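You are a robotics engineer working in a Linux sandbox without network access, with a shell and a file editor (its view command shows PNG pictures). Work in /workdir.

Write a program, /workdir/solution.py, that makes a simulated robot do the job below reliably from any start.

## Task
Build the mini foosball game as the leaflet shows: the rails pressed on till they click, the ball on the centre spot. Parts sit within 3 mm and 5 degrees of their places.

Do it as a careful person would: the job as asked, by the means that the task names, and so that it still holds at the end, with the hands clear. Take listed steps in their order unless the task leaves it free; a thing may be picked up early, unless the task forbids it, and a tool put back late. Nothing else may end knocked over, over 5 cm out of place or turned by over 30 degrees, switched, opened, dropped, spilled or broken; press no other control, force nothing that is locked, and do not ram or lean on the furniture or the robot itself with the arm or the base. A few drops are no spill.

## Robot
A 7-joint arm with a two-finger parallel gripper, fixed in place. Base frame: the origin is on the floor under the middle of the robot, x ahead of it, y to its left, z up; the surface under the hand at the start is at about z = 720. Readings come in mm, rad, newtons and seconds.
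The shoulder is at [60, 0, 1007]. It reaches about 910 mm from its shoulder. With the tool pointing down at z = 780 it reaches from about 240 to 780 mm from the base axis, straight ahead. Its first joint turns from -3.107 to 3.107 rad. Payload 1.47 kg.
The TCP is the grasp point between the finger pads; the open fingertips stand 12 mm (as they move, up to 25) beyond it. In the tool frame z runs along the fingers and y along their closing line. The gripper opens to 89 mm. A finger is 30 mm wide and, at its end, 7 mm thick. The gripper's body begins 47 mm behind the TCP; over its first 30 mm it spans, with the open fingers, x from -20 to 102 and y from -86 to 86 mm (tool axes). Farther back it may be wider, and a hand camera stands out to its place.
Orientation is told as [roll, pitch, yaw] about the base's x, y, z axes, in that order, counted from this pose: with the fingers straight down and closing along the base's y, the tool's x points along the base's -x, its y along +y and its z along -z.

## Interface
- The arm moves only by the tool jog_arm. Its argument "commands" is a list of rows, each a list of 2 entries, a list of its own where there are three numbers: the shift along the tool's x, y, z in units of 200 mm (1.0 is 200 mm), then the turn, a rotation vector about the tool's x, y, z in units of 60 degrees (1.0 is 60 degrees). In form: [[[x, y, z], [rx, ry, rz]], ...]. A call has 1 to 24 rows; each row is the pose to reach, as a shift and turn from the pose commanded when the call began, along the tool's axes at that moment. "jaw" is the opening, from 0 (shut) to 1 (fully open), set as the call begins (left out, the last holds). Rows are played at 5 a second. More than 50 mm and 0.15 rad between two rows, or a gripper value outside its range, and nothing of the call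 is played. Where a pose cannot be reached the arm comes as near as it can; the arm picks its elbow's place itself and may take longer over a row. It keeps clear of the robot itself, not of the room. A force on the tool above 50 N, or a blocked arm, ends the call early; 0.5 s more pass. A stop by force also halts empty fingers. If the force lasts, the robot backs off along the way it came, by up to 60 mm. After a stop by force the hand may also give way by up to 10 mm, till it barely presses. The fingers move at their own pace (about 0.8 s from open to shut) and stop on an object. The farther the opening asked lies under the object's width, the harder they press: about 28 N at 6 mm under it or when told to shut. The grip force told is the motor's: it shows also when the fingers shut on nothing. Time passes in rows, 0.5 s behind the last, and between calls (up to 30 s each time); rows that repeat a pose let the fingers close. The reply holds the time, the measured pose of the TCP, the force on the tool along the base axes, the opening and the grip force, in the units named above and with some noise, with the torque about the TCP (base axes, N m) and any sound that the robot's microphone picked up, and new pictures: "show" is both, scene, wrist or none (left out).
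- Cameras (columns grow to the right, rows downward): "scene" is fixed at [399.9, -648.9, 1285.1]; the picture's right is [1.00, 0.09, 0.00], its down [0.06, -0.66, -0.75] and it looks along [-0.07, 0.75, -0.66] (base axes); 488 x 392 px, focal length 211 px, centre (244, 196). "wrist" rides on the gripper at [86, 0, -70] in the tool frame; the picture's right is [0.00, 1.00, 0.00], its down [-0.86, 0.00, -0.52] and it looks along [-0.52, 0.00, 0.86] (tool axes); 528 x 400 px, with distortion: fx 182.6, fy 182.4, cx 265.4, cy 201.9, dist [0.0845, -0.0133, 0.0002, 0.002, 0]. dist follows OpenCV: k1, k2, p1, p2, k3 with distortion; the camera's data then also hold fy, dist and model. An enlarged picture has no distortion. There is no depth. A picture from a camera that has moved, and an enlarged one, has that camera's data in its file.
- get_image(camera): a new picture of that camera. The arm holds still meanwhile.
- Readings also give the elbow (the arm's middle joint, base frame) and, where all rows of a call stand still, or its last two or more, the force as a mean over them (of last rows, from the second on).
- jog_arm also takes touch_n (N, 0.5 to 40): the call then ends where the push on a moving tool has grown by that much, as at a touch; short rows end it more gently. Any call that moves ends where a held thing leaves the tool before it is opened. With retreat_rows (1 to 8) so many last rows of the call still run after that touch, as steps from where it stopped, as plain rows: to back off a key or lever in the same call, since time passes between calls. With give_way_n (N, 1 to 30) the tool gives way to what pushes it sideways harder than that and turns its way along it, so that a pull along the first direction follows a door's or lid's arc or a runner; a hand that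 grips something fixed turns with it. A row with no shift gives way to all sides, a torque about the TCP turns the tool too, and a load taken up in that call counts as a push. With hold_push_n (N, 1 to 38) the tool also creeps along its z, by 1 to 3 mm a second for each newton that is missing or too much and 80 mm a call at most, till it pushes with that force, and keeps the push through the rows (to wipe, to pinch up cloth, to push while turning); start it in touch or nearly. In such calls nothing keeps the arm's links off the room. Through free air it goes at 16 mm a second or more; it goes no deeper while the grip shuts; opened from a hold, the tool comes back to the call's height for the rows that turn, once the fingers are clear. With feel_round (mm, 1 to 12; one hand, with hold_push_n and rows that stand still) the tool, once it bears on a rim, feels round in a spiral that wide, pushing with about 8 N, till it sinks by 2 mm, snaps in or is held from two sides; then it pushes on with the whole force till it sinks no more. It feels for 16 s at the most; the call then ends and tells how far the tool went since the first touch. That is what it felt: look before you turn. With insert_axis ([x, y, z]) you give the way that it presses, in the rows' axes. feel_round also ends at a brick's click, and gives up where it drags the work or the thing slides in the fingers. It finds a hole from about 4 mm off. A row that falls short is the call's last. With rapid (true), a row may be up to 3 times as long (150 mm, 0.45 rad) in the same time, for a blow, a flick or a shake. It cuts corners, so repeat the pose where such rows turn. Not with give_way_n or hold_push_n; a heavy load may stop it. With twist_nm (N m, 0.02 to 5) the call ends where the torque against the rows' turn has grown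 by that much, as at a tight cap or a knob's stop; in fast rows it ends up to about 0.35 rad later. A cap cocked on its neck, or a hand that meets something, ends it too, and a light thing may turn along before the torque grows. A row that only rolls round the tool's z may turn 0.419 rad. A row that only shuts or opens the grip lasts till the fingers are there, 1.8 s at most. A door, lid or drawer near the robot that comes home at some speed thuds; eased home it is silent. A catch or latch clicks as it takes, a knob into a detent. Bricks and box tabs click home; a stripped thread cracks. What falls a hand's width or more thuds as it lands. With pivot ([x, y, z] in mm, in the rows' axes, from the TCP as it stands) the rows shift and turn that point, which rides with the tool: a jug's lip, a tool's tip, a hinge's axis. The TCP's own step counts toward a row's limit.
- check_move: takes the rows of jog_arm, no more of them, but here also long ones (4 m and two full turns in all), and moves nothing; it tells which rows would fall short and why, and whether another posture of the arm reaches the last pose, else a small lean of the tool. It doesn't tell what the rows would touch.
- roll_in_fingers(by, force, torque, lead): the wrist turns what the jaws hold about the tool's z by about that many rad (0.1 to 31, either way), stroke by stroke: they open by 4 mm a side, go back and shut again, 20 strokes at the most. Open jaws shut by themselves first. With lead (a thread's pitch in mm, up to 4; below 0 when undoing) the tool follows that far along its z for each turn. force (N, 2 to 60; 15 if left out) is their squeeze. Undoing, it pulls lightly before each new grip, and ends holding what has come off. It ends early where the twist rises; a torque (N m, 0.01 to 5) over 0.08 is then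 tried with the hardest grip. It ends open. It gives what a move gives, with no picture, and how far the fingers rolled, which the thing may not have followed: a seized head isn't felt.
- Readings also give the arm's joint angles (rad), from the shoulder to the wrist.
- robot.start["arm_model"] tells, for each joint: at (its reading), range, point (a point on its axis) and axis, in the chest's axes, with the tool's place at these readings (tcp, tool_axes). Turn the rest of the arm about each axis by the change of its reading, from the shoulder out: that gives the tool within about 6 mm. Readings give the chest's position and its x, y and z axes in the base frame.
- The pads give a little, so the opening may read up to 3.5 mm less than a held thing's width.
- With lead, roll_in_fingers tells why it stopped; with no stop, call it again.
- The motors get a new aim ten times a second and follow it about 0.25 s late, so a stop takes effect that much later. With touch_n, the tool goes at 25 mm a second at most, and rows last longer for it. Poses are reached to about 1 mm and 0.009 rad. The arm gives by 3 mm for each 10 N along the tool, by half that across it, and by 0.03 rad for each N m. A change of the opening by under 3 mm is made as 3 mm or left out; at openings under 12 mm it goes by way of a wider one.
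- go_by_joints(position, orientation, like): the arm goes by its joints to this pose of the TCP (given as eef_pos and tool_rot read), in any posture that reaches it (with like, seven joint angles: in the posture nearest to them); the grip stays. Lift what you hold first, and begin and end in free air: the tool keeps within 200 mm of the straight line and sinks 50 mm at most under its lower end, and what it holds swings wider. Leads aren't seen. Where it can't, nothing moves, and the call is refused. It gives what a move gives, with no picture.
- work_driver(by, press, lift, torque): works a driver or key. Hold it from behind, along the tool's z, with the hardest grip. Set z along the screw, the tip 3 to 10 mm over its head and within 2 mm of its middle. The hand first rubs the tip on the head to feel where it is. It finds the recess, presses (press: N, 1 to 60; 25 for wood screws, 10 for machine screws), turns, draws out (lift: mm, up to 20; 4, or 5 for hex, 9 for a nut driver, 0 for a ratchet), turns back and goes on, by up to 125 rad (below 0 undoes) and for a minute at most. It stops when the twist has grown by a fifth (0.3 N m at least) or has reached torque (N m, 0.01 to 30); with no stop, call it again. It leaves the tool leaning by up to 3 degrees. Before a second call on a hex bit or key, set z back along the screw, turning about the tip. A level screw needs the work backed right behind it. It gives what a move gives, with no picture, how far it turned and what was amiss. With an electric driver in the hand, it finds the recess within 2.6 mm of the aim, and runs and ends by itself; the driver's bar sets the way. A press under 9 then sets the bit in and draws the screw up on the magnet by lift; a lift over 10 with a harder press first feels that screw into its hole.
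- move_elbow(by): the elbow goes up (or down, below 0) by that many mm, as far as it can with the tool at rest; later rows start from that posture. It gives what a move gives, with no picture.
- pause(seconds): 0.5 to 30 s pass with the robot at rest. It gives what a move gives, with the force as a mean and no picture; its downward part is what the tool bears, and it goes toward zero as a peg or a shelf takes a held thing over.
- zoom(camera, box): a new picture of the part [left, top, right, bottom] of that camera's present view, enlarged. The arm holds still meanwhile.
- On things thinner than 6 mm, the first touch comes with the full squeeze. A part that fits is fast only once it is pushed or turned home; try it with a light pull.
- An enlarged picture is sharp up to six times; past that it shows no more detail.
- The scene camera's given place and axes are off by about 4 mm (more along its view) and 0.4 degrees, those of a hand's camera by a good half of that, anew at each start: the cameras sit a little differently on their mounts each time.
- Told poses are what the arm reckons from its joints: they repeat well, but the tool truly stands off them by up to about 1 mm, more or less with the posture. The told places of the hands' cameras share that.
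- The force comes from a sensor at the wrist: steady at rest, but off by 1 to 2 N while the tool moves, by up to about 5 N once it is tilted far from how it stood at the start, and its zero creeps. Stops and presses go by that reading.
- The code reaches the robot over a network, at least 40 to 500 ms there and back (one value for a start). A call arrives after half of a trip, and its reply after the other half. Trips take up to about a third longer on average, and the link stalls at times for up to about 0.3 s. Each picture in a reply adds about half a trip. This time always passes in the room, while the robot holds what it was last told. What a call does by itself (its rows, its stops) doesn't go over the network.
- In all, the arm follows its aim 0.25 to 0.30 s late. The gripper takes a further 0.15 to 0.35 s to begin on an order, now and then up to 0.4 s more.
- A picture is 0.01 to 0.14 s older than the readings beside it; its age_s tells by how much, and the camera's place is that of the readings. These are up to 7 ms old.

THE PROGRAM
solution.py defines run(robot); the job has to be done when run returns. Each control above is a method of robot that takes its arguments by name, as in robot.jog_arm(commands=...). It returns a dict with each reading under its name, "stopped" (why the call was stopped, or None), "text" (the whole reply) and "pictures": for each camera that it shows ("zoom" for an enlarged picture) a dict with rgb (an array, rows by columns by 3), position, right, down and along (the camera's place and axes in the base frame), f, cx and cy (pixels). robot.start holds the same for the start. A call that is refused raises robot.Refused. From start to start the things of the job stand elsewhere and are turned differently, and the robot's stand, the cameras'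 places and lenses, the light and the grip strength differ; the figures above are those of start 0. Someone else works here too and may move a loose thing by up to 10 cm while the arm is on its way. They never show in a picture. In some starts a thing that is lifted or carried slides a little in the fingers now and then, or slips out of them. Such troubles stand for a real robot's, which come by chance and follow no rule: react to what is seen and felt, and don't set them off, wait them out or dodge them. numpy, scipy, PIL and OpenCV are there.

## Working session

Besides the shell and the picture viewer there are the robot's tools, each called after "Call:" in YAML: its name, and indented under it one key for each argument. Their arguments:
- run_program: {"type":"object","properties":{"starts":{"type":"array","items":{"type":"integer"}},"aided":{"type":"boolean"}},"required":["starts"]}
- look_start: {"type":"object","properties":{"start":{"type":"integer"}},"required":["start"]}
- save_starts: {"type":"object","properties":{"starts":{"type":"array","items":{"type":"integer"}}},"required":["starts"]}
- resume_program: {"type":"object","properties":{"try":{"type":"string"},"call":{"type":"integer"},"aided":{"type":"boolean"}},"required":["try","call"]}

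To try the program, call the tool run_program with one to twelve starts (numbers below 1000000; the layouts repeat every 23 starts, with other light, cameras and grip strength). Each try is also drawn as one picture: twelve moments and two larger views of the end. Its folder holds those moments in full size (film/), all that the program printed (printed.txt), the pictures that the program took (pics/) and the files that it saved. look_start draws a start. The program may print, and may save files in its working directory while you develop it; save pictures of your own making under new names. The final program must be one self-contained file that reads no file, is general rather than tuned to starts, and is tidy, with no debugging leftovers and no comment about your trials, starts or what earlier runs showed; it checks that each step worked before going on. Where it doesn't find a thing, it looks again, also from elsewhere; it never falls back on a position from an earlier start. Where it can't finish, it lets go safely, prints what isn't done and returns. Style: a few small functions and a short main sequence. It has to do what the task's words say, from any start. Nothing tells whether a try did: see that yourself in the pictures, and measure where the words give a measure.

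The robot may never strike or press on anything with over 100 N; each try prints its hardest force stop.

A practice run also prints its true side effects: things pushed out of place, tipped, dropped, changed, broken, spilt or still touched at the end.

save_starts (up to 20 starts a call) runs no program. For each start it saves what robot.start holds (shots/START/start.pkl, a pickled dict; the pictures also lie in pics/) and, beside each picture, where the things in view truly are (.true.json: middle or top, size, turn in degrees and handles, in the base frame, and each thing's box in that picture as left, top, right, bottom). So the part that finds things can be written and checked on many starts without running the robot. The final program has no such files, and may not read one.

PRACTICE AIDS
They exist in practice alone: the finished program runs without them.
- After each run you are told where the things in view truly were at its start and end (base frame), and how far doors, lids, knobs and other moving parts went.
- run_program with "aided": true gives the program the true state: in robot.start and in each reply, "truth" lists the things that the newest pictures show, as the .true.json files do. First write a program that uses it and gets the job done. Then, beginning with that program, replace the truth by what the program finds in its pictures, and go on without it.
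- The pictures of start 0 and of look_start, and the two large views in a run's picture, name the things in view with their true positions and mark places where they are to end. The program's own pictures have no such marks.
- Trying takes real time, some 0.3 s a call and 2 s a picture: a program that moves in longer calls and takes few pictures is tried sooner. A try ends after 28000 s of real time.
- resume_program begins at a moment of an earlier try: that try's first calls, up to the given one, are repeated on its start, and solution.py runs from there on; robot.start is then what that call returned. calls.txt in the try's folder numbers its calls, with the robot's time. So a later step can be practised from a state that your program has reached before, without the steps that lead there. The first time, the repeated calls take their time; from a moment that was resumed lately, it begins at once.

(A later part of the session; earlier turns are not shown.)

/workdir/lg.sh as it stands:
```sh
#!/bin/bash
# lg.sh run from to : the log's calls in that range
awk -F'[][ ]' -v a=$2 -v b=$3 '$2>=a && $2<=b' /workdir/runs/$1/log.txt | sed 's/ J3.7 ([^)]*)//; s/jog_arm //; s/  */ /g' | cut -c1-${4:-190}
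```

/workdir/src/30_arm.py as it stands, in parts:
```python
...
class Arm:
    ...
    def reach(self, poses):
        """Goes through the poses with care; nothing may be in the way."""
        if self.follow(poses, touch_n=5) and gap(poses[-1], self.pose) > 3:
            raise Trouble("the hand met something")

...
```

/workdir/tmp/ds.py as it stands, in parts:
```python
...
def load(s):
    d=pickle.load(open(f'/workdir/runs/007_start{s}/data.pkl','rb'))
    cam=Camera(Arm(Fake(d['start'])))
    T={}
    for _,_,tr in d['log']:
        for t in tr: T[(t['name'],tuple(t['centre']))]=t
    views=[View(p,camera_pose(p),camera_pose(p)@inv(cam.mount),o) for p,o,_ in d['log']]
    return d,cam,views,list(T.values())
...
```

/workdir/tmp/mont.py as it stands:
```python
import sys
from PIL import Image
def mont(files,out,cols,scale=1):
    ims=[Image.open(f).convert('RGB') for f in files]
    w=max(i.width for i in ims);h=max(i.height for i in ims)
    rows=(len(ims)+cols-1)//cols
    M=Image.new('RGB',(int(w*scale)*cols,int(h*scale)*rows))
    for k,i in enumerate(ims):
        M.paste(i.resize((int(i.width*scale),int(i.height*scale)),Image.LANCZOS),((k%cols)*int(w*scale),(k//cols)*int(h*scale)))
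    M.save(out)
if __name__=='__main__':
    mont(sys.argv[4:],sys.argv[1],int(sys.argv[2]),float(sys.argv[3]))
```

Call:
run_program:
  starts: [100,101,102,103,105,106,107,108]
  aided: true

```text
start 100: the program ran to its end; ended at 1397 s after 748 calls; force stops 0; side effects: none; picture: runs/024_start100/film.png
truly, at the start (base frame, mm): game board middle [539.0, 102.0, 732.0], turned -89.0 degrees; corner post middle [318.0, 237.0, 762.0], turned 87.0 degrees; corner post middle [297.0, 280.0, 762.0], turned -7.0 degrees; corner post middle [300.0, 110.0, 762.0], turned 79.0 degrees; corner post middle [313.0, 173.0, 762.0], turned -135.0 degrees; side wall middle [463.0, -120.0, 754.0], turned 5.0 degrees; red goal wall middle [343.0, 2.0, 750.0], turned -55.0 degrees; side wall middle [467.0, -164.0, 754.0], turned 5.0 degrees; blue goal wall middle [382.0, 194.0, 750.0], turned -94.0 degrees; red two-player rod middle [461.0, 410.0, 758.0], turned -83.0 degrees; blue three-player rod middle [497.0, 469.0, 758.0], turned 97.0 degrees; red three-player rod middle [540.0, 559.0, 747.0], turned -92.0 degrees; blue two-player rod middle [510.0, 361.0, 758.0], turned 97.0 degrees; small ball middle [306.0, 489.0, 734.0], turned -76.0 degrees; long rail middle [475.0, -229.0, 728.0], turned 1.0 degrees; short rail middle [343.0, -306.0, 728.0], turned -9.0 degrees
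truly, at the end (base frame, mm): game board middle [539.0, 102.0, 732.0], turned -89.0 degrees; corner post middle [623.0, 251.0, 770.0], turned 91.0 degrees; corner post middle [629.0, -43.0, 770.0], turned -89.0 degrees; corner post middle [449.0, 248.0, 770.0], turned 91.0 degrees; corner post middle [455.0, -47.0, 770.0], turned -179.0 degrees; side wall middle [626.0, 105.0, 774.0], turned 91.0 degrees; red goal wall middle [535.0, 260.0, 774.0], turned 1.0 degrees; side wall middle [452.0, 100.0, 774.0], turned 91.0 degrees; blue goal wall middle [541.0, -56.0, 774.0], turned -179.0 degrees; red two-player rod middle [516.0, 207.0, 776.0], turned -89.0 degrees; blue three-player rod middle [560.0, 138.0, 776.0], turned 91.0 degrees; red three-player rod middle [518.0, 67.0, 776.0], turned -89.0 degrees; blue two-player rod middle [563.0, -1.0, 776.0], turned 91.0 degrees; small ball middle [539.0, 102.0, 753.0], turned -130.0 degrees; long rail middle [626.0, 105.0, 804.0], turned 91.0 degrees; short rail middle [541.0, -45.0, 804.0], turned 1.0 degrees

start 101: the program ran to its end; ended at 850 s after 333 calls; force stops 0; side effects: minifoos post2 on the floor; picture: runs/024_start101/film.png
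truly, at the start (base frame, mm): game board middle [505.0, 218.0, 732.0], turned -91.0 degrees; corner post middle [379.0, 457.0, 762.0], turned 48.0 degrees; corner post middle [284.0, 266.0, 762.0], turned -99.0 degrees; corner post middle [273.0, 176.0, 762.0], turned -81.0 degrees; corner post middle [279.0, 103.0, 762.0], turned 177.0 degrees; side wall middle [487.0, -26.0, 754.0], turned -2.0 degrees; red goal wall middle [362.0, 98.0, 750.0], turned -93.0 degrees; side wall middle [486.0, -70.0, 754.0], turned -2.0 degrees; blue goal wall middle [361.0, 325.0, 750.0], turned -92.0 degrees; red two-player rod middle [512.0, 521.0, 758.0], turned -89.0 degrees; blue three-player rod middle [555.0, 576.0, 758.0], turned 91.0 degrees; red three-player rod middle [511.0, 629.0, 758.0], turned -89.0 degrees; blue two-player rod middle [556.0, 468.0, 758.0], turned 91.0 degrees; small ball middle [316.0, 646.0, 734.0], turned -56.0 degrees; long rail middle [477.0, -119.0, 728.0], turned 0.0 degrees; short rail middle [357.0, -209.0, 728.0], turned -6.0 degrees
truly, at the end (base frame, mm): game board middle [505.0, 218.0, 732.0], turned -91.0 degrees; corner post middle [419.0, 365.0, 770.0], turned -91.0 degrees; corner post middle [52.0, 359.0, 12.0], turned 84.0 degrees; blue goal wall middle [361.0, 325.0, 750.0], turned -92.0 degrees; red two-player rod middle [512.0, 521.0, 758.0], turned -89.0 degrees; blue three-player rod middle [555.0, 576.0, 758.0], turned 91.0 degrees; red three-player rod middle [511.0, 629.0, 758.0], turned -89.0 degrees; blue two-player rod middle [556.0, 468.0, 758.0], turned 91.0 degrees; ball dish middle [316.0, 646.0, 724.0], turned -56.0 degrees; rod rest middle [534.0, 549.0, 748.0], turned -89.0 degrees
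Stopped: it was not found. Not done: corner post, side wall, side wall, red goal wall, blue goal wall, red 2-player rod, red 3-player rod, blue 3-player rod, blue 2-player rod, long rail, long rail, short rail, short rail, ball.

start 102: the program ran to its end; ended at 863 s after 325 calls; force stops 0; side effects: none; picture: runs/024_start102/film.png
truly, at the start (base frame, mm): game board middle [408.0, 461.0, 732.0], turned -46.0 degrees; corner post middle [103.0, 774.0, 762.0], turned -138.0 degrees; corner post middle [233.0, 334.0, 762.0], turned -146.0 degrees; corner post middle [290.0, 272.0, 762.0], turned -159.0 degrees; corner post middle [156.0, 389.0, 762.0], turned -70.0 degrees; side wall middle [534.0, 296.0, 754.0], turned 45.0 degrees; red goal wall middle [359.0, 296.0, 750.0], turned -45.0 degrees; side wall middle [565.0, 265.0, 754.0], turned 45.0 degrees; blue goal wall middle [241.0, 428.0, 750.0], turned -43.0 degrees; red two-player rod middle [-27.0, 745.0, 747.0], turned 132.0 degrees; blue three-player rod middle [174.0, 693.0, 758.0], turned 135.0 degrees; red three-player rod middle [105.0, 700.0, 758.0], turned -45.0 degrees; blue two-player rod middle [250.0, 616.0, 758.0], turned 135.0 degrees; small ball middle [-57.0, 628.0, 734.0], turned -39.0 degrees; long rail middle [567.0, 199.0, 728.0], turned 41.0 degrees; short rail middle [677.0, 142.0, 728.0], turned 59.0 degrees
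truly, at the end (base frame, mm): game board middle [408.0, 461.0, 732.0], turned -46.0 degrees; corner post middle [446.0, 294.0, 770.0], turned 134.0 degrees; corner post middle [244.0, 507.0, 770.0], turned -136.0 degrees; corner post middle [369.0, 627.0, 770.0], turned -136.0 degrees; corner post middle [410.0, 263.0, 732.0], turned 28.0 degrees; side wall middle [536.0, 294.0, 754.0], turned 45.0 degrees; red goal wall middle [351.0, 293.0, 750.0], turned -51.0 degrees; side wall middle [565.0, 265.0, 754.0], turned 45.0 degrees; blue goal wall middle [241.0, 428.0, 750.0], turned -43.0 degrees; red two-player rod middle [-27.0, 745.0, 747.0], turned 132.0 degrees; blue three-player rod middle [174.0, 693.0, 758.0], turned 135.0 degrees; red three-player rod middle [105.0, 700.0, 758.0], turned -45.0 degrees; blue two-player rod middle [250.0, 616.0, 758.0], turned 135.0 degrees; small ball middle [-57.0, 628.0, 734.0], turned -39.0 degrees; long rail middle [567.0, 199.0, 728.0], turned 41.0 degrees; short rail middle [677.0, 142.0, 728.0], turned 59.0 degrees
Stopped: it was not found. Not done: corner post, side wall, side wall, red goal wall, blue goal wall, red 2-player rod, red 3-player rod, blue 3-player rod, blue 2-player rod, long rail, long rail, short rail, short rail, ball.

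start 103: the program ran to its end; ended at 580 s after 243 calls; force stops 0; side effects: none; picture: runs/024_start103/film.png
truly, at the start (base frame, mm): game board middle [560.0, 202.0, 732.0], turned -90.0 degrees; corner post middle [289.0, 182.0, 762.0], turned -114.0 degrees; corner post middle [338.0, 229.0, 762.0], turned -125.0 degrees; corner post middle [297.0, 54.0, 762.0], turned 16.0 degrees; corner post middle [292.0, -28.0, 762.0], turned -71.0 degrees; side wall middle [471.0, -33.0, 754.0], turned 0.0 degrees; red goal wall middle [371.0, 97.0, 750.0], turned -75.0 degrees; side wall middle [471.0, -77.0, 754.0], turned 0.0 degrees; blue goal wall middle [413.0, 285.0, 750.0], turned -88.0 degrees; red two-player rod middle [429.0, 478.0, 758.0], turned -90.0 degrees; blue three-player rod middle [472.0, 532.0, 758.0], turned 90.0 degrees; red three-player rod middle [429.0, 586.0, 758.0], turned -90.0 degrees; blue two-player rod middle [472.0, 424.0, 758.0], turned 90.0 degrees; small ball middle [349.0, 660.0, 734.0], turned -106.0 degrees; long rail middle [425.0, -116.0, 728.0], turned 0.0 degrees; short rail middle [301.0, -231.0, 728.0], turned 102.0 degrees
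truly, at the end (base frame, mm): game board middle [561.0, 202.0, 732.0], turned -90.0 degrees; corner post middle [289.0, 182.0, 762.0], turned -114.0 degrees; corner post middle [474.0, 56.0, 770.0], turned 180.0 degrees; corner post middle [474.0, 349.0, 770.0], turned 0.0 degrees; side wall middle [471.0, -33.0, 754.0], turned 0.0 degrees; red goal wall middle [371.0, 97.0, 750.0], turned -75.0 degrees; side wall middle [471.0, -77.0, 754.0], turned 0.0 degrees; blue goal wall middle [413.0, 285.0, 750.0], turned -88.0 degrees; red two-player rod middle [429.0, 478.0, 758.0], turned -90.0 degrees; blue three-player rod middle [472.0, 532.0, 758.0], turned 90.0 degrees; blue two-player rod middle [472.0, 424.0, 758.0], turned 90.0 degrees; long rail middle [425.0, -116.0, 728.0], turned 0.0 degrees; short rail middle [301.0, -231.0, 728.0], turned 102.0 degrees; long rail middle [528.0, -186.0, 728.0], turned 16.0 degrees; short rail middle [464.0, -291.0, 728.0], turned -11.0 degrees; wall stand middle [471.0, -55.0, 728.0], turned -90.0 degrees
Stopped: it was not found. Not done: corner post, side wall, side wall, red goal wall, blue goal wall, red 2-player rod, red 3-player rod, blue 3-player rod, blue 2-player rod, long rail, long rail, short rail, short rail, ball.

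start 105: the program ran to its end; ended at 2680 s after 1131 calls; force stops 0; side effects: minifoos ball on the floor; picture: runs/024_start105/film.png
truly, at the start (base frame, mm): game board middle [408.0, 473.0, 732.0], turned -45.0 degrees; corner post middle [122.0, 401.0, 762.0], turned -15.0 degrees; corner post middle [335.0, 222.0, 762.0], turned -17.0 degrees; corner post middle [288.0, 245.0, 762.0], turned 42.0 degrees; corner post middle [409.0, 131.0, 762.0], turned -29.0 degrees; side wall middle [525.0, 288.0, 754.0], turned 45.0 degrees; red goal wall middle [372.0, 300.0, 750.0], turned -35.0 degrees; side wall middle [556.0, 257.0, 754.0], turned 45.0 degrees; blue goal wall middle [208.0, 416.0, 750.0], turned -41.0 degrees; red two-player rod middle [186.0, 644.0, 758.0], turned -43.0 degrees; blue three-player rod middle [175.0, 712.0, 758.0], turned 137.0 degrees; red three-player rod middle [107.0, 718.0, 758.0], turned -43.0 degrees; blue two-player rod middle [255.0, 639.0, 758.0], turned 137.0 degrees; small ball middle [-56.0, 642.0, 734.0], turned -43.0 degrees; long rail middle [589.0, 204.0, 728.0], turned 41.0 degrees; short rail middle [588.0, 83.0, 728.0], turned 45.0 degrees
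truly, at the end (base frame, mm): game board middle [407.0, 473.0, 732.0], turned -45.0 degrees; corner post middle [242.0, 514.0, 770.0], turned -44.0 degrees; corner post middle [450.0, 307.0, 770.0], turned -45.0 degrees; corner post middle [365.0, 638.0, 770.0], turned 135.0 degrees; corner post middle [573.0, 431.0, 770.0], turned -45.0 degrees; side wall middle [469.0, 534.0, 774.0], turned 135.0 degrees; red goal wall middle [295.0, 583.0, 774.0], turned 45.0 degrees; side wall middle [346.0, 411.0, 774.0], turned 135.0 degrees; blue goal wall middle [519.0, 361.0, 774.0], turned -135.0 degrees; red two-player rod middle [318.0, 531.0, 776.0], turned -45.0 degrees; blue three-player rod middle [398.0, 513.0, 776.0], turned 135.0 degrees; red three-player rod middle [417.0, 433.0, 776.0], turned -45.0 degrees; blue two-player rod middle [497.0, 414.0, 776.0], turned 135.0 degrees; long rail middle [469.0, 534.0, 804.0], turned 135.0 degrees; short rail middle [512.0, 368.0, 804.0], turned 45.0 degrees; long rail middle [346.0, 411.0, 804.0], turned 135.0 degrees
Stopped: the hand cannot get at it. Not done: ball.

start 106: the program ran to its end; ended at 823 s after 325 calls; force stops 0; side effects: none; picture: runs/024_start106/film.png
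truly, at the start (base frame, mm): game board middle [363.0, 439.0, 732.0], turned -50.0 degrees; corner post middle [121.0, 360.0, 762.0], turned -36.0 degrees; corner post middle [201.0, 248.0, 762.0], turned -115.0 degrees; corner post middle [327.0, 178.0, 762.0], turned 124.0 degrees; corner post middle [265.0, 206.0, 762.0], turned -41.0 degrees; side wall middle [496.0, 266.0, 754.0], turned 42.0 degrees; red goal wall middle [321.0, 263.0, 750.0], turned -41.0 degrees; side wall middle [525.0, 233.0, 754.0], turned 42.0 degrees; blue goal wall middle [187.0, 382.0, 750.0], turned -37.0 degrees; red two-player rod middle [106.0, 570.0, 758.0], turned -45.0 degrees; blue three-player rod middle [98.0, 639.0, 758.0], turned 135.0 degrees; red three-player rod middle [30.0, 647.0, 758.0], turned -45.0 degrees; blue two-player rod middle [175.0, 563.0, 758.0], turned 135.0 degrees; small ball middle [-83.0, 620.0, 734.0], turned -48.0 degrees; long rail middle [523.0, 154.0, 728.0], turned 40.0 degrees; short rail middle [553.0, 38.0, 728.0], turned 54.0 degrees
truly, at the end (base frame, mm): game board middle [363.0, 439.0, 732.0], turned -50.0 degrees; corner post middle [392.0, 271.0, 770.0], turned -140.0 degrees; corner post middle [202.0, 495.0, 770.0], turned 130.0 degrees; corner post middle [334.0, 608.0, 770.0], turned -50.0 degrees; side wall middle [496.0, 266.0, 754.0], turned 42.0 degrees; red goal wall middle [321.0, 263.0, 750.0], turned -41.0 degrees; side wall middle [525.0, 233.0, 754.0], turned 42.0 degrees; blue goal wall middle [187.0, 382.0, 750.0], turned -37.0 degrees; red two-player rod middle [106.0, 570.0, 758.0], turned -45.0 degrees; blue three-player rod middle [98.0, 639.0, 758.0], turned 135.0 degrees; red three-player rod middle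 [30.0, 647.0, 758.0], turned -45.0 degrees; blue two-player rod middle [175.0, 563.0, 758.0], turned 135.0 degrees; small ball middle [-83.0, 620.0, 734.0], turned -48.0 degrees; long rail middle [523.0, 154.0, 728.0], turned 40.0 degrees; short rail middle [553.0, 38.0, 728.0], turned 54.0 degrees; long rail middle [545.0, 108.0, 728.0], turned 42.0 degrees
Stopped: it was not found. Not done: corner post, side wall, side wall, red goal wall, blue goal wall, red 2-player rod, red 3-player rod, blue 3-player rod, blue 2-player rod, long rail, long rail, short rail, short rail, ball.

start 107: the program ran to its end; ended at 3461 s after 1897 calls; force stops 0; side effects: none; picture: runs/024_start107/film.png
truly, at the start (base frame, mm): game board middle [316.0, 536.0, 732.0], turned -48.0 degrees; corner post middle [-88.0, 573.0, 762.0], turned -128.0 degrees; corner post middle [170.0, 337.0, 762.0], turned 47.0 degrees; corner post middle [8.0, 530.0, 762.0], turned -62.0 degrees; corner post middle [318.0, 174.0, 762.0], turned -57.0 degrees; side wall middle [439.0, 339.0, 754.0], turned 42.0 degrees; red goal wall middle [268.0, 350.0, 750.0], turned -54.0 degrees; side wall middle [469.0, 306.0, 754.0], turned 42.0 degrees; blue goal wall middle [135.0, 476.0, 750.0], turned -36.0 degrees; red two-player rod middle [72.0, 671.0, 758.0], turned -45.0 degrees; blue three-player rod middle [65.0, 740.0, 758.0], turned 135.0 degrees; red three-player rod middle [-4.0, 748.0, 758.0], turned -45.0 degrees; blue two-player rod middle [141.0, 663.0, 758.0], turned 135.0 degrees; small ball middle [-123.0, 735.0, 734.0], turned -60.0 degrees; long rail middle [488.0, 246.0, 728.0], turned 43.0 degrees; short rail middle [544.0, 124.0, 728.0], turned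 60.0 degrees
truly, at the end (base frame, mm): game board middle [316.0, 536.0, 732.0], turned -48.0 degrees; corner post middle [479.0, 486.0, 770.0], turned -48.0 degrees; corner post middle [153.0, 587.0, 770.0], turned 42.0 degrees; corner post middle [350.0, 369.0, 770.0], turned -138.0 degrees; corner post middle [282.0, 704.0, 770.0], turned -48.0 degrees; side wall middle [380.0, 595.0, 774.0], turned 132.0 degrees; red goal wall middle [211.0, 653.0, 774.0], turned 42.0 degrees; side wall middle [251.0, 478.0, 774.0], turned 132.0 degrees; blue goal wall middle [421.0, 420.0, 774.0], turned -138.0 degrees; red two-player rod middle [230.0, 601.0, 776.0], turned -48.0 degrees; blue three-player rod middle [309.0, 578.0, 776.0], turned 132.0 degrees; red three-player rod middle [324.0, 497.0, 776.0], turned -48.0 degrees; blue two-player rod middle [402.0, 473.0, 776.0], turned 132.0 degrees; small ball middle [-123.0, 735.0, 734.0], turned -60.0 degrees; long rail middle [474.0, 248.0, 728.0], turned 41.0 degrees; short rail middle [544.0, 124.0, 728.0], turned 60.0 degrees
Stopped: it does not go in. Not done: long rail, long rail, short rail, short rail, ball.

start 108: the program ran to its end; ended at 864 s after 361 calls; force stops 0; side effects: none; picture: runs/024_start108/film.png
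truly, at the start (base frame, mm): game board middle [525.0, 207.0, 732.0], turned -88.0 degrees; corner post middle [358.0, 504.0, 762.0], turned -75.0 degrees; corner post middle [305.0, 267.0, 762.0], turned -113.0 degrees; corner post middle [300.0, 64.0, 762.0], turned 51.0 degrees; corner post middle [315.0, 130.0, 762.0], turned -44.0 degrees; side wall middle [467.0, -26.0, 754.0], turned -2.0 degrees; red goal wall middle [374.0, 99.0, 750.0], turned -91.0 degrees; side wall middle [465.0, -70.0, 754.0], turned -2.0 degrees; blue goal wall middle [378.0, 340.0, 750.0], turned -86.0 degrees; red two-player rod middle [548.0, 524.0, 758.0], turned -68.0 degrees; blue three-player rod middle [568.0, 590.0, 758.0], turned 112.0 degrees; red three-player rod middle [508.0, 624.0, 758.0], turned -68.0 degrees; blue two-player rod middle [608.0, 490.0, 758.0], turned 112.0 degrees; small ball middle [325.0, 592.0, 734.0], turned -64.0 degrees; long rail middle [419.0, -118.0, 728.0], turned -1.0 degrees; short rail middle [394.0, -223.0, 728.0], turned 0.0 degrees
truly, at the end (base frame, mm): game board middle [525.0, 207.0, 732.0], turned -88.0 degrees; corner post middle [431.0, 350.0, 770.0], turned -88.0 degrees; corner post middle [605.0, 358.0, 770.0], turned -88.0 degrees; corner post middle [436.0, 135.0, 756.0], turned -54.0 degrees; corner post middle [444.0, 57.0, 770.0], turned -88.0 degrees; side wall middle [467.0, -26.0, 754.0], turned -2.0 degrees; red goal wall middle [374.0, 99.0, 750.0], turned -91.0 degrees; side wall middle [465.0, -70.0, 754.0], turned -2.0 degrees; blue goal wall middle [378.0, 340.0, 750.0], turned -86.0 degrees; red two-player rod middle [548.0, 524.0, 758.0], turned -68.0 degrees; blue three-player rod middle [568.0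, 590.0, 758.0], turned 112.0 degrees; red three-player rod middle [508.0, 624.0, 758.0], turned -68.0 degrees; blue two-player rod middle [608.0, 490.0, 758.0], turned 112.0 degrees; small ball middle [325.0, 592.0, 734.0], turned -64.0 degrees; long rail middle [419.0, -118.0, 728.0], turned -1.0 degrees; short rail middle [394.0, -223.0, 728.0], turned 0.0 degrees
Stopped: it was not found. Not done: corner post, side wall, side wall, red goal wall, blue goal wall, red 2-player rod, red 3-player rod, blue 3-player rod, blue 2-player rod, long rail, long rail, short rail, short rail, ball.
```

```bash
cd /workdir; cat > sm2.sh <<'EOF'
#!/bin/bash
# sm2.sh run [from] [to]: recovery story
r=$(basename $1); awk -F'[][ ]' -v a=${2:-0} -v b=${3:-99999} '$2>=a && $2<=b' /workdir/runs/$r/log.txt | grep -E 'WILL|DROPPED|TROUBLE|heard: [^s]|SURVEY|NOT SEATED|SET_DOWN|TIP_OVER|IDENTIFY|TRUE|FALLEN|END|Error|Refused|left the tool|out of reach' | grep -v 'by the harness' | sed -E 's/\. jog_arm [0-9]+ (\{[^}]*\})? *(\([^)]*\)).* (heard|stopped)/\2 \3/; s/\. jog_arm.*out of reach.*/short/; s/  */ /g; s/-0\.0+\b/0/g; s/\b0\.0+\b/0/g' | cut -c1-${W:-170}
EOF
chmod +x sm2.sh; for s in 100 101 102 103 106 108; do echo == $s; ./sm2.sh 024_start$s; done
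```

```text
== 100
[51 99] SURVEY missing []
[58 145] WILL DROP [7, 9, 13]
[262 480] DROPPED
[277 503] FALLEN blue goal wall 0.39(502 58 787)(0.3 -0.9 -0.2) 0.39(502 58 787)(0.3 -0.9 -0.2) 0.19(501 55 785)(0.2 -0.9 -0.3) 0.06(515 52 804)(0.3 -0.5 -0.8)
[287 540] IDENTIFY blue goal wall 3 (502.1 58.1 787.3)(0.33 -0.92 -0.22)
[287 540] TRUE (514 33 771)y-143t103
[300 572] SET_DOWN blue goal wall done
[309 595] IDENTIFY blue goal wall 1 (541.3 -14.5 815.4)(0 -1.00 0)
[309 595] TRUE (542 -44 805)y-179t90
[377 710] DROPPED
[392 734] FALLEN red 3-player rod 0.54(533 93 808)(0 0 1.0) 0.36(533 92 803)(0.1 0.1 1.0) 0.34(533 91 800)(0.1 0 1.0) 0.19(530 82 792)(0.1 -0.5 -0.8)
[402 792] IDENTIFY red 3-player rod 3 (532.4 93.2 807.5)(0 -0.02 1.00)
[402 792] TRUE (511 94 796)y-89t3
[536 1001] TROUBLE in grasp it is not where it was
[551 1028] FALLEN long rail 0.45(417 -205 719)(0 0 1.0) 0.45(416 -205 719)(0 0 1.0) 0.18(368 -205 719)(0 0 1.0) 0.04(249 -389 718)(0 -0.7 0.7)
[561 1068] IDENTIFY long rail 2 (416.7 -205.4 720.3)(0 -0.01 1.00)
[561 1068] TRUE (417 -205 728)y0t0
[571 1092] DROPPED
[586 1117] FALLEN long rail 0.50(430 -139 736)(0 0 1.0) 0.45(430 -139 736)(0 0 1.0) 0.02(309 -232 817)(-0.2 0.8 0.5) 0.02(267 112 735)(-0.1 0.7 0.7)
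[596 1156] IDENTIFY long rail 2 (430.2 -138.9 736.3)(0 -0.01 1.00)
[596 1156] TRUE (430 -139 744)y28t0
[748 1397] END cpu 192 views 241
== 101
[49 98] SURVEY missing []
[57 150] WILL DROP [1, 4, 6]
[88 202] (351.4 231.0 908.7) heard: thud, thud
[88 202] DROPPED
[106 236] FALLEN corner post 0.10(66 299 741)(0.8 -0.6 0) 0.09(72 299 746)(0.8 -0.6 -0.1) 0.08(127 489 785)(-0.2 -0.6 0.7) 0.07(169 19 725)(0.9 0.3 0)
[141 345] IDENTIFY corner post 3
[141 345] TRUE (379 457 762)y48t0 (419 365 770)y-91t0 (52 359 12)y84t90 (279 103 762)y177t0
[228 515] SURVEY missing ['corner post']
[228 515] FALLEN corner post 0.27(618 -497 785)(0.8 0.2 -0.5) 0.26(606 -487 795)(0.8 0.2 -0.5) 0.19(535 966 824)(-0.1 0.7 -0.7) 0.13(557 962 801)(0 -0.7 -0.7)
[259 644] IDENTIFY corner post 3
[259 644] TRUE (417 71 770)y-1t0 (419 365 770)y-91t0 (52 359 12)y84t90 (593 364 770)y180t0
[293 705] SURVEY missing ['corner post']
[293 705] FALLEN corner post 0.13(575 -418 846)(0.8 -0.4 -0.5) 0.10(168 298 831)(0.6 -0.6 -0.6) 0.08(462 893 820)(0.7 -0.6 -0.2) 0.08(586 -424 839)(-0.7 -0.4 -0.6)
[328 841] IDENTIFY corner post 3
[328 841] TRUE (417 71 770)y-1t0 (419 365 770)y-91t0 (52 359 12)y84t90 (593 364 770)y180t0
[332 850] END cpu 218 views 111
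== 102
[47 100] SURVEY missing []
[55 156] WILL DROP [2, 4, 11, 12]
[115 266] DROPPED
[130 296] FALLEN corner post 0.09(300 385 798)(-0.1 0.1 -1.0) 0.08(224 487 795)(0.1 -0.5 -0.8) 0.07(253 429 817)(0.2 -0.2 -1.0) 0.07(292 393 799)(0.2 0 -1.0)
[160 398] IDENTIFY corner post 3
[160 398] TRUE (103 774 762)y-138t0 (244 507 770)y-136t0 (369 627 770)y-136t0 (410 263 732)y28t90
[222 524] SURVEY missing ['corner post']
[222 524] FALLEN corner post 0.10(1017 200 733)(0.8 0.5 -0.1) 0.08(267 407 806)(-0.3 -0.2 -0.9) 0.08(291 400 789)(1.0 0.2 0.1) 0.06(257 437 769)(0.4 0.8 -0.4)
[256 655] IDENTIFY corner post 3
[256 655] TRUE (446 294 770)y134t0 (244 507 770)y-136t0 (369 627 770)y-136t0 (410 263 732)y28t90
[288 715] SURVEY missing ['corner post']
[288 715] FALLEN corner post 0.37(943 49 834)(0.7 0.5 -0.5) 0.25(977 47 812)(-0.5 0.7 -0.5) 0.11(1057 35 765)(-0.3 0.9 0.3) 0.09(264 414 791)(0.3 -0.4 -0.9)
[321 854] IDENTIFY corner post 3
[321 854] TRUE (446 294 770)y134t0 (244 507 770)y-136t0 (369 627 770)y-136t0 (410 263 732)y28t90
[325 863] END cpu 235 views 109
== 103
[53 103] SURVEY missing ['long rail', 'short rail', 'corner post']
[61 157] WILL DROP [5, 9, 15, 16]
[169 332] SURVEY missing ['long rail', 'short rail', 'corner post']
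[169 332] FALLEN corner post 0.18(474 -107 730)(0.9 -0.4 0) 0.16(459 -107 730)(0.9 -0.4 0) 0.04(561 -64 790)(0.4 -0.1 -0.9) 0.03(508 -47 731)(0.5 0.9 -0.1)
[178 388] IDENTIFY corner post 1
[178 388] TRUE (289 182 762)y-114t0 (474 56 770)y180t0 (648 350 770)y0t0 (474 349 770)y0t0
[208 444] SURVEY missing ['long rail', 'short rail', 'corner post']
[208 444] FALLEN corner post 0.27(608 -456 844)(0.8 -0.3 -0.6) 0.20(622 -484 819)(0.6 -0.6 -0.5) 0.16(473 -106 720)(0.8 0.5 -0.1) 0.04(491 -62 742)(0.3 -0.9 -0.1)
[239 572] IDENTIFY corner post 3
[239 572] TRUE (289 182 762)y-114t0 (474 56 770)y180t0 (648 350 770)y0t0 (474 349 770)y0t0
[243 580] END cpu 202 views 90
== 106
[47 98] SURVEY missing []
[54 148] WILL DROP [0, 4, 7, 8, 12, 16]
[57 153] (120.8 362.1 909.0) heard: thud, thud
[57 153] DROPPED
[72 183] FALLEN corner post 0.15(237 210 854)(0 0 -1.0) 0.13(210 215 851)(0.4 0.1 -0.9) 0.05(-162 116 802)(-0.1 -0.1 -1.0) 0.02(112 65 744)(0.7 0.6 -0.2)
[95 266] short
[97 267] short
[99 268] short
[100 268] IDENTIFY corner post 3
[100 268] TRUE (25 206 58)y59t90 (202 248 762)y-115t0 (327 178 762)y124t0 (265 206 762)y-41t0
[217 474] SURVEY missing ['corner post']
[217 474] FALLEN corner post 0.22(865 19 825)(0.5 0.7 -0.5) 0.18(840 5 833)(0.7 0.6 -0.4) 0.17(915 18 790)(0.8 -0.4 -0.5) 0.14(861 12 823)(-0.5 -0.7 -0.5)
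[249 603] IDENTIFY corner post 3
[249 603] TRUE (25 206 58)y59t90 (392 271 770)y-140t0 (202 495 770)y130t0 (334 608 770)y-50t0
[288 678] SURVEY missing ['corner post']
[288 678] FALLEN corner post 0.23(804 114 849)(-0.8 -0.3 -0.6) 0.23(942 158 749)(0.8 0.5 -0.3) 0.19(790 122 851)(0.9 0 -0.5) 0.09(885 121 736)(1.0 0 -0.1)
[321 814] IDENTIFY corner post 3
[321 814] TRUE (25 206 58)y59t90 (392 271 770)y-140t0 (202 495 770)y130t0 (334 608 770)y-50t0
[325 823] END cpu 220 views 111
== 108
[53 96] SURVEY missing []
[61 149] WILL DROP [1, 5, 7, 15, 16]
[91 195] (597.0 343.7 908.3) heard: thud
[91 195] DROPPED
[108 225] FALLEN corner post 0.35(533 247 755)(1.0 0 0) 0.20(355 315 810)(-0.8 -0.3 -0.5) 0.19(380 201 828)(0.8 -0.3 -0.5) 0.17(358 52 844)(0 0.7 -0.7)
[118 261] IDENTIFY corner post 3 (532.9 247.1 755.8)(1.00 -0.01 0)
[118 261] TRUE (431 350 770)y-88t0 (305 267 762)y-113t0 (497 225 756)y-148t90 (315 130 762)y-44t0
[126 290] short
[126 290] TROUBLE in set_down the arm did not get there
[127 292] short
[127 292] TROUBLE in set_down the arm did not get there
[128 293] (475.5 205.5 912.7) heard: thud
[129 294] short
[143 321] FALLEN corner post 0.13(346 498 836)(1.0 -0.2 0) 0.08(399 346 748)(0 -0.1 1.0) 0.08(402 293 761)(0.2 -0.9 -0.4) 0.07(405 360 732)(0 0.4 0.9)
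[173 418] IDENTIFY corner post 3
[173 418] TRUE (431 350 770)y-88t0 (305 267 762)y-113t0 (436 135 756)y-54t90 (315 130 762)y-44t0
[262 555] SURVEY missing ['corner post']
[262 555] FALLEN corner post 0.22(724 643 802)(0.7 0.7 -0.1) 0.19(796 625 818)(-0.7 0.1 -0.7) 0.15(672 -374 735)(1.0 0 0) 0.12(586 -445 747)(1.0 0 -0.1)
[293 675] IDENTIFY corner post 3
[293 675] TRUE (431 350 770)y-88t0 (605 358 770)y-88t0 (436 135 756)y-54t90 (444 57 770)y-88t0
[324 730] SURVEY missing ['corner post']
[324 730] FALLEN corner post 0.26(615 -470 832)(0.8 -0.3 -0.6) 0.21(198 297 833)(0.8 -0.6 -0.2) 0.20(180 304 846)(-0.7 0.5 -0.5) 0.16(593 -450 851)(0.5 -0.7 -0.5)
[357 856] IDENTIFY corner post 3
[357 856] TRUE (431 350 770)y-88t0 (605 358 770)y-88t0 (436 135 756)y-54t90 (444 57 770)y-88t0
[361 864] END cpu 238 views 120
```

```bash
cd /workdir && for s in 105 107; do echo == $s; W=130 ./sm2.sh 024_start$s | grep -v FALLEN | head -70; done
```

```text
== 105
[49 103] SURVEY missing []
[57 157] WILL DROP [1, 4, 6, 11, 15, 16]
[88 231] (363.2 635.2 911.3) heard: thud
[88 231] DROPPED
[115 305] IDENTIFY corner post 3 (358.2 579.5 755.7)(0 -1.00 0)
[115 305] TRUE (242 515 770)y-44t0 (335 222 762)y-17t0 (349 539 756)y-104t90 (409 131 762)y-29t0
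[123 335] short
[123 335] TROUBLE in set_down the arm did not get there
[124 337] short
[124 337] TROUBLE in set_down the arm did not get there
[125 339] (333.9 440.1 910.5) heard: thud
[151 413] IDENTIFY corner post 3 (343.9 439.0 756.2)(0 -1.00 0)
[151 413] TRUE (242 515 770)y-44t0 (335 222 762)y-17t0 (359 400 756)y-77t90 (409 131 762)y-29t0
[165 457] SET_DOWN corner post done
[175 486] IDENTIFY corner post 1 (407.8 473.7 744.3)(0 0 1.00)
[175 486] TRUE (242 515 770)y-44t0 (335 222 762)y-17t0 (408 474 786)y135t0 (409 131 762)y-29t0
[266 689] DROPPED
[291 759] IDENTIFY side wall 3 (413.9 360.3 744.5)(0 0 1.00)
[291 759] TRUE (525 288 754)y45t0 (414 360 774)y104t0
[361 898] DROPPED
[388 971] IDENTIFY red goal wall 1 (303.1 576.2 744.2)(0 0 1.00)
[388 971] TRUE (296 584 774)y45t0
[546 1251] DROPPED
[571 1340] IDENTIFY blue 2-player rod 3 (305.5 544.5 809.4)(-0.02 0.18 0.98)
[571 1340] TRUE (320 560 797)y132t11
[604 1410] TROUBLE in grasp it is not where it was
[629 1485] IDENTIFY long rail 2 (638.5 192.9 720.1)(0 0 1.00)
[629 1485] TRUE (589 204 728)y41t0
[757 1722] (551.2 202.1 860.2) heard: thud
[757 1722] DROPPED
[782 1795] IDENTIFY short rail 2 (577.4 115.3 720.1)(0 0.01 1.00)
[782 1795] TRUE (578 115 728)y39t0
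[833 1896] DROPPED
[834 1897] (208.5 580.3 860.1) heard: thud, thud
[880 2027] IDENTIFY ball 3
[880 2027] TRUE (-42 367 10)y-62t108
[910 2084] SURVEY missing ['ball']
[931 2151] IDENTIFY ball 3 (546.5 667.5 794.5)(0 0 1.00)
[931 2151] TRUE (-42 367 10)y-62t108
[949 2191] IDENTIFY ball 0
[949 2191] TRUE (-42 367 10)y-62t108
[965 2232] IDENTIFY ball 0
[965 2232] TRUE (-42 367 10)y-62t108
[991 2312] IDENTIFY ball 1
[991 2312] TRUE (-42 367 10)y-62t108
[1009 2351] IDENTIFY ball 0
[1009 2351] TRUE (-42 367 10)y-62t108
[1025 2394] IDENTIFY ball 0
[1025 2394] TRUE (-42 367 10)y-62t108
[1041 2437] IDENTIFY ball 0
[1041 2437] TRUE (-42 367 10)y-62t108
[1057 2481] IDENTIFY ball 0
[1057 2481] TRUE (-42 367 10)y-62t108
[1075 2528] IDENTIFY ball 0
[1075 2528] TRUE (-42 367 10)y-62t108
[1092 2574] IDENTIFY ball 0
[1092 2574] TRUE (-42 367 10)y-62t108
[1109 2621] IDENTIFY ball 0
[1109 2621] TRUE (-42 367 10)y-62t108
[1127 2670] IDENTIFY ball 0
[1127 2670] TRUE (-42 367 10)y-62t108
[1131 2680] END cpu 284 views 373
== 107
[47 90] SURVEY missing []
[54 137] WILL DROP [1, 10, 12, 16]
[86 193] (277.7 700.1 913.1) heard: thud
[86 193] DROPPED
[133 318] IDENTIFY corner post 3
[133 318] TRUE (218 717 776)y-67t32 (153 587 770)y42t0 (8 530 762)y-62t0 (318 174 762)y-57t0
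[161 373] INSPECT corner post (-3.42 -1.74 0.56)(-1.02 1.99 0.32) 0.7 NOT SEATED
[172 398] IDENTIFY corner post 1 (281.8 704.2 728.6)(0 0 1.00)
[172 398] TRUE (218 717 776)y-67t32 (153 587 770)y42t0 (8 530 762)y-62t0 (282 704 770)y-48t0
[255 542] SURVEY missing ['corner post']
[287 665] IDENTIFY corner post 3
[287 665] TRUE (218 717 776)y-67t32 (153 587 770)y42t0 (350 369 770)y-138t0 (282 704 770)y-48t0
[320 726] SURVEY missing ['corner post']
[330 787] IDENTIFY corner post 3 (232.6 700.7 741.1)(-0.14 0.51 0.85)
[330 787] TRUE (218 717 776)y-67t32 (153 587 770)y42t0 (350 369 770)y-138t0 (282 704 770)y-48t0
[550 1165] DROPPED
[575 1250] IDENTIFY blue 3-player rod 3 (291.3 561.2 787.9)(0 -0.01 1.00)
[575 1250] TRUE (307 576 776)y132t2
[648 1378] DROPPED
[695 1504] IDENTIFY long rail 3
[695 1504] TRUE (488 246 728)y43t0
[775 1605] TROUBLE in insert it does not go in
[782 1624] SET_DOWN long rail done
[806 1690] IDENTIFY long rail 1 (487.8 248.1 720.7)(0 -0.02 1.00)
[806 1690] TRUE (487 248 728)y43t0
[884 1775] TROUBLE in insert it does not go in
[891 1794] SET_DOWN long rail done
[913 1859] IDENTIFY long rail 2 (487.5 248.9 720.5)(0 -0.01 1.00)
[913 1859] TRUE (487 249 728)y43t0
[1001 1962] TROUBLE in insert it does not go in
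[1008 1982] SET_DOWN long rail done
[1030 2045] IDENTIFY long rail 1 (487.9 250.0 720.4)(0 -0.01 1.00)
[1030 2045] TRUE (488 250 728)y43t0
[1110 2133] TROUBLE in insert it does not go in
[1117 2153] SET_DOWN long rail done
[1139 2218] IDENTIFY long rail 2 (481.1 244.3 720.7)(0 -0.02 1.00)
[1139 2218] TRUE (481 244 728)y43t0
[1216 2305] TROUBLE in insert it does not go in
[1223 2325] SET_DOWN long rail done
[1245 2390] IDENTIFY long rail 3 (474.7 239.3 720.3)(0 -0.02 1.00)
[1245 2390] TRUE (474 239 728)y43t0
[1321 2480] TROUBLE in insert it does not go in
[1328 2499] SET_DOWN long rail done
[1350 2564] IDENTIFY long rail 3 (473.9 241.1 721.0)(0 -0.02 1.00)
[1350 2564] TRUE (474 241 728)y42t0
[1413 2633] TROUBLE in insert it is not seen in the fingers
[1420 2656] SET_DOWN long rail done
[1442 2720] IDENTIFY long rail 3 (473.8 242.8 720.7)(0 -0.02 1.00)
[1442 2720] TRUE (474 243 728)y42t0
[1528 2820] TROUBLE in insert it does not go in
[1535 2839] SET_DOWN long rail done
[1557 2903] IDENTIFY long rail 3 (474.1 243.9 720.4)(0 -0.02 1.00)
[1557 2903] TRUE (474 244 728)y42t0
[1639 3006] TROUBLE in insert it does not go in
[1646 3026] SET_DOWN long rail done
[1668 3090] IDENTIFY long rail 3 (473.7 245.6 720.8)(0.01 -0.02 1.00)
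[1668 3090] TRUE (473 246 728)y42t0
[1747 3182] TROUBLE in insert it does not go in
[1754 3202] SET_DOWN long rail done
[1776 3268] IDENTIFY long rail 3 (473.2 246.7 720.7)(0 -0.02 1.00)
[1776 3268] TRUE (473 247 728)y41t0
[1862 3366] TROUBLE in insert it does not go in
[1869 3386] SET_DOWN long rail done
[1893 3452] IDENTIFY long rail 3 (474.2 248.3 720.5)(0 0.01 1.00)
[1893 3452] TRUE (474 248 728)y41t0
[1897 3461] END cpu 517 views 779
```

```bash
cd /workdir && ./lg.sh 024_start108 118 129 330 | grep -v ' fit '
```

```text
[118 261] measure corner post 0.34 (532.9 247.1 755.8) (1.00 -0.01 0.00)
[118 261] measure corner post 0.34 (532.9 247.1 755.8) (1.00 -0.01 0.00)
[118 261] IDENTIFY corner post 3 (532.9 247.1 755.8)(1.00 -0.01 0.00)
[118 261] TRUE (431 350 770)y-88t0 (305 267 762)y-113t0 (497 225 756)y-148t90 (315 130 762)y-44t0
[118 261] PLAN corner post 511 (532.9 247.1 755.8) up (-1.00 0.01 0.00) grip (-9.8 0.0 81.0) 36 lean 48 41 spin 0.1 -2.1 to (-147 87 8) (0 0 1)
[118 261] PLAN corner post 0 (524.9 207.1 743.8) up (0.00 0.00 1.00) grip (0.0 0.0 76.9) 36 lean 0 0 spin 1.19 1.03 to (-147 87 8) (0 0 1)
[118 261] PLAN corner post 0 (524.9 207.1 743.8) up (0.00 0.00 1.00) grip (0.0 0.0 76.9) 36 lean 0 0 spin 0.41 1.03 to (-147 87 8) (0 0 1)
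[118 261] PLAN corner post none
[118 261] PLAN corner post 6 (532.9 247.1 755.8) up (1.00 -0.01 0.00) grip (19.0 0.0 65.8) 36 lean 41 49 spin 0.09 1.16 to (0 0 24) (0 0 1)
[119 270] . 24 {'jaw': np.float64(0.4)} (446.8 203.9 875.0) (16.2 25.7 -113.4) F (0.0 0.0 0.2) T (-0.01 0.02 0.00) w 35.6 
[120 273] . 12 {'jaw': np.float64(0.4)} (452.4 197.3 870.1) (0.7 40.9 -147.3) F (0.2 -0.3 0.5) T (0.02 0.05 0.04) w 35.6 
[121 276] . 3 {'touch_n': 5} (452.2 196.1 809.1) (0.7 40.9 -147.8) F (0.1 -0.1 0.2) T (0.00 0.04 0.01) w 35.6 
[122 280] . 14 {'touch_n': 5} (477.3 213.8 775.3) (0.7 40.9 -147.3) F (0.0 -0.4 0.5) T (0.02 0.02 0.03) w 35.6 
[123 282] . 3 {'jaw': 0.17} (477.3 213.5 775.4) (0.5 41.2 -147.4) F (0.2 -0.3 0.2) T (0.01 0.03 0.03) w 24.0 
[123 282] GRASP corner post done
[124 284] . 6 (477.1 212.9 800.0) (0.5 41.2 -147.4) F (-0.1 -0.6 -0.2) T (0.04 0.00 0.02) w 24.0 
[125 285] . 3 (477.5 213.1 863.5) (0.6 41.2 -147.3) F (-0.3 -0.3 -0.3) T (0.02 -0.02 0.01) w 24.0 
[126 290] . 24 (477.2 206.0 903.8) (20.5 -23.0 -110.0) F (-0.2 -0.2 -0.3) T (0.01 -0.03 0.02) w 24.0 out of reach, approached as far as the arm can: row 21 (row 21: joint 6, 7 at its end (1 is at the shoulder); short by 4.0 mm and 0.052 rad)
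[126 290] TROUBLE in set_down the arm did not get there
[127 292] . 5 (475.5 205.4 912.8) (20.6 -22.5 -110.0) F (0.1 -0.1 -0.3) T (0.01 0.02 0.00) w 24.0 out of reach, approached as far as the arm can: row 3 (row 3: joint 6, 7 at its end (1 is at the shoulder); short by 7.0 mm and 0.0 rad)
[127 292] TROUBLE in set_down the arm did not get there
[128 293] . 3 {'jaw': 0.38} (475.5 205.5 912.7) (20.6 -22.5 -110.0) F (0.1 0.0 0.1) T (0.00 0.01 0.00) w 34.4 heard: thud
[129 294] . 6 (470.7 210.2 921.5) (21.2 -22.2 -110.3) F (-0.2 -0.4 0.0) T (0.05 -0.04 0.03) w 34.4 out of reach, approached as far as the arm can: row 3 (row 3: joint 6, 7 at its end (1 is at the shoulder); short by 7.0 mm and 0.0 rad)
```

```bash
cd /workdir && python3 - <<'EOF'
import pickle,numpy as np
d=pickle.load(open('shots/0/start.pkl','rb')); 
for k,v in d['arm_model'].items(): print(k,v)
EOF
sed -n '/^\[126 /p' runs/024_start108/log.txt | cut -c1-200; sed -n '/^\[12[0-3] /p' runs/024_start105/log.txt | grep -v ' fit '| cut -c1-330; grep PLAN runs/024_start105/log.txt | sed -n '7p;12p' | cut -c1-200
```

```text
at [0.4955, -0.0356, 0.00628, 1.98915, 0.0, 1.18839, -2.63964]
range [[-3.05433, 3.05433], [-2.02458, 2.05949], [-3.05433, 3.05433], [-0.05236, 3.15905], [-3.05433, 3.05433], [-1.65806, 3.10669], [-3.05433, 3.05433]]
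point [[60.0, 0.0, 0.0], [60.0, 0.0, 0.0], [50.8, -5.0, 292.8], [96.8, 20.3, 294.7], [400.7, 187.1, 238.6], [400.7, 187.1, 238.6], [467.3, 223.6, 141.6]]
axis [[0.0, 0.0, 1.0], [-0.4755, 0.8797, 0.0], [-0.0313, -0.0169, 0.9994], [-0.4811, 0.8767, -0.0002], [0.8133, 0.4462, -0.3735], [-0.4811, 0.8767, -0.0002], [-0.0003, -0.0004, -1.0]]
slides [False, False, False, False, False, False, False]
tcp [467.3, 223.5, -8.2]
tool_axes [[-1.0, 0.0001, 0.0003], [0.0001, 1.0, -0.0004], [-0.0003, -0.0004, -1.0]]
[126 290]   . jog_arm 24  (477.2 206.0 903.8) (20.5 -23.0 -110.0) F (-0.2 -0.2 -0.3) T (0.01 -0.03 0.02) w 24.0 J3/7 (1.09 -3.06) out of reach, approached as far as the arm can: row 21 (row 21: joint 
[126 290] TROUBLE in set_down the arm did not get there
[120 327]   . jog_arm 3 {'jaw': 0.17} (342.8 514.7 774.4) (-0.3 41.0 -103.6) F (0.3 1.5 1.1) T (-0.29 0.04 -0.01) w 24.1 J3/7 (0.30 -2.59) 
[120 327] GRASP corner post done
[121 329]   . jog_arm 5  (342.2 515.4 799.4) (-0.3 41.0 -103.7) F (0.0 1.5 0.3) T (-0.27 0.04 -0.03) w 24.1 J3/7 (0.41 -2.49) 
[122 331]   . jog_arm 3  (342.6 514.8 863.4) (-0.3 41.1 -103.6) F (0.7 1.5 0.3) T (-0.27 0.12 0.06) w 24.1 J3/7 (0.98 -2.40) 
[123 335]   . jog_arm 24  (335.6 440.7 900.8) (23.9 -10.0 -72.8) F (1.5 1.1 -0.3) T (-0.16 0.24 -0.09) w 24.1 J3/7 (1.42 -3.06) out of reach, approached as far as the arm can: row 18 (row 18: joint 6, 7 at its end (1 is at the shoulder); short by 7.0 mm and 0.122 rad)
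[123 335] TROUBLE in set_down the arm did not get there
[115 305] PLAN corner post 7 (358.2 579.5 755.7) up (1.00 -0.00 0.00) grip (19.0 0.0 65.8) 36 lean 41 49 spin 0.27 1.39 to (-0 0 24) (0 0 1)
[151 413] PLAN corner post 6 (343.9 439.0 756.2) up (1.00 -0.00 0.00) grip (19.0 0.0 65.8) 36 lean 41 49 spin 1.04 1.39 to (-0 0 24) (0 0 1)
```

```bash
cd /workdir && ./lg.sh 024_start107 696 730 200 | cut -c1-170; python3 tmp/mont.py tmp/m.png 1 1 runs/024_start107/film/$(ls runs/024_start107/film | tail -1); ls runs/024_start107/film
```

```text
[696 1513] . 24 {'jaw': np.float64(0.29)} (392.2 342.3 882.1) (-0.2 0.1 -94.9) F (0.4 -0.2 0.7) T (0.04 0.03 0.01) w 26.5 
[697 1516] . 12 {'jaw': np.float64(0.29)} (521.8 279.6 882.6) (0.1 0.3 -136.9) F (-0.3 -0.1 0.4) T (0.05 -0.05 0.01) w 26.5 
[698 1516] fit long rail 1 (-0.24 0.86 0.00)(0.00 0.00 -0.11) 0.6
[698 1516] measure long rail 0.37 (486.8 247.3 720.0) (0.00 0.00 1.00)
[699 1521] . 5 {'touch_n': 5} (521.7 279.6 780.6) (0.2 -0.3 -136.9) F (-0.1 -0.3 0.2) T (0.06 -0.04 0.00) w 26.5 
[700 1521] fit long rail 1 (-0.00 -0.51 0.00)(0.00 0.00 0.01) 0.58
[700 1521] measure long rail 0.34 (487.2 246.9 720.0) (0.00 0.00 1.00)
[701 1525] . 14 {'touch_n': 5} (522.4 280.1 747.6) (-0.2 -0.1 -137.2) F (-0.4 -0.3 0.1) T (0.06 -0.07 0.00) w 26.5 
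[702 1527] . 3 {'jaw': 0.06} (522.6 280.2 747.9) (-0.2 -0.1 -137.2) F (0.2 -0.2 0.7) T (-0.03 0.06 0.03) w 14.0 
[702 1527] GRASP long rail done
[703 1528] . 6 (522.9 280.1 773.2) (-0.2 0.0 -137.2) F (-0.1 -0.1 -0.2) T (0.04 -0.04 0.00) w 14.0 
[704 1530] . 4 (522.3 280.2 859.8) (-0.2 -0.1 -137.2) F (0.0 -0.1 0.1) T (0.04 -0.03 0.01) w 14.0 
[705 1535] . 22 (218.8 512.8 858.7) (0.1 0.0 -48.0) F (-0.1 0.0 0.4) T (0.02 -0.03 0.00) w 14.0 
[708 1535] fit long rail 3 (-1.86 0.23 1.55)(-0.00 0.64 -0.05) 0.71
[708 1535] fit long rail 3 (-1.92 0.24 -2.18)(-0.00 0.65 -0.05) 0.71
[709 1537] . 2 {'touch_n': 5} (218.0 514.8 847.8) (0.3 -0.5 -48.0) F (0.1 -0.1 0.1) T (0.05 0.01 0.01) w 14.0 
[710 1537] fit board 1 (-0.02 0.92 -0.38)(0.00 0.00 0.10) 0.79
[713 1537] fit long rail 3 (-0.02 -0.00 0.27)(-0.00 0.01 -0.03) 0.71
[714 1540] . 5 {'touch_n': 4} (217.9 515.0 846.7) (-0.1 -2.7 -47.6) F (0.1 -0.1 0.0) T (0.04 0.00 0.00) w 14.0 
[715 1542] . 5 {'touch_n': 4} (218.6 514.8 845.5) (-0.3 -2.5 -47.9) F (-0.2 -0.2 -0.1) T (0.07 -0.04 0.01) w 14.0 
[716 1544] . 5 {'touch_n': 4} (217.8 515.3 846.5) (0.1 -2.8 -48.0) F (0.2 -0.1 0.2) T (0.04 0.02 0.00) w 14.0 
[717 1546] . 5 {'touch_n': 4} (218.8 514.6 845.6) (-0.2 -2.6 -48.0) F (0.0 -0.1 0.0) T (0.06 -0.01 0.01) w 14.0 
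[718 1548] . 20 {'touch_n': 4} (219.0 515.4 841.8) (0.4 -2.0 -48.0) F (0.4 -0.9 1.2) T (0.12 0.04 0.00) w 14.0 stopped in row 6: TOUCH
[719 1549] . 2 (218.3 515.6 860.6) (0.0 -0.7 -48.0) F (-0.3 -0.4 -0.4) T (0.09 -0.04 0.02) w 14.0 
[722 1549] fit long rail 3 (-0.01 0.01 0.12)(0.00 0.04 -0.01) 0.74
[722 1549] fit long rail 3 (-0.07 0.01 -3.77)(-0.00 0.06 -0.01) 0.74
[723 1551] . 2 {'touch_n': 5} (217.4 514.8 847.6) (0.0 -0.7 -48.0) F (-0.2 -0.2 0.1) T (0.08 -0.05 0.01) w 14.0 
[724 1551] fit board 1 (-0.17 -0.13 0.32)(0.00 0.00 -0.09) 0.8
[727 1551] fit long rail 3 (-0.00 0.01 0.12)(0.00 0.04 -0.01) 0.71
[727 1551] fit long rail 3 (-0.06 0.01 -3.81)(0.00 0.04 -0.01) 0.72
[728 1554] . 5 {'touch_n': 4} (218.3 515.2 847.2) (0.0 -2.6 -47.7) F (0.6 -0.4 0.0) T (0.09 0.09 0.01) w 14.0 
[729 1556] . 5 {'touch_n': 4} (218.4 515.5 846.7) (-0.2 -2.9 -48.0) F (-0.1 -0.2 0.4) T (0.06 -0.02 0.02) w 14.0 
[730 1558] . 5 {'touch_n': 4} (217.7 515.0 846.5) (0.2 -2.4 -48.2) F (0.2 -0.4 0.0) T (0.08 0.02 0.01) w 14.0 
00_0s.png
01_47s.png
02_162s.png
03_261s.png
04_532s.png
05_846s.png
06_1168s.png
07_1440s.png
08_1961s.png
09_2413s.png
10_3129s.png
11_3461s.png
```

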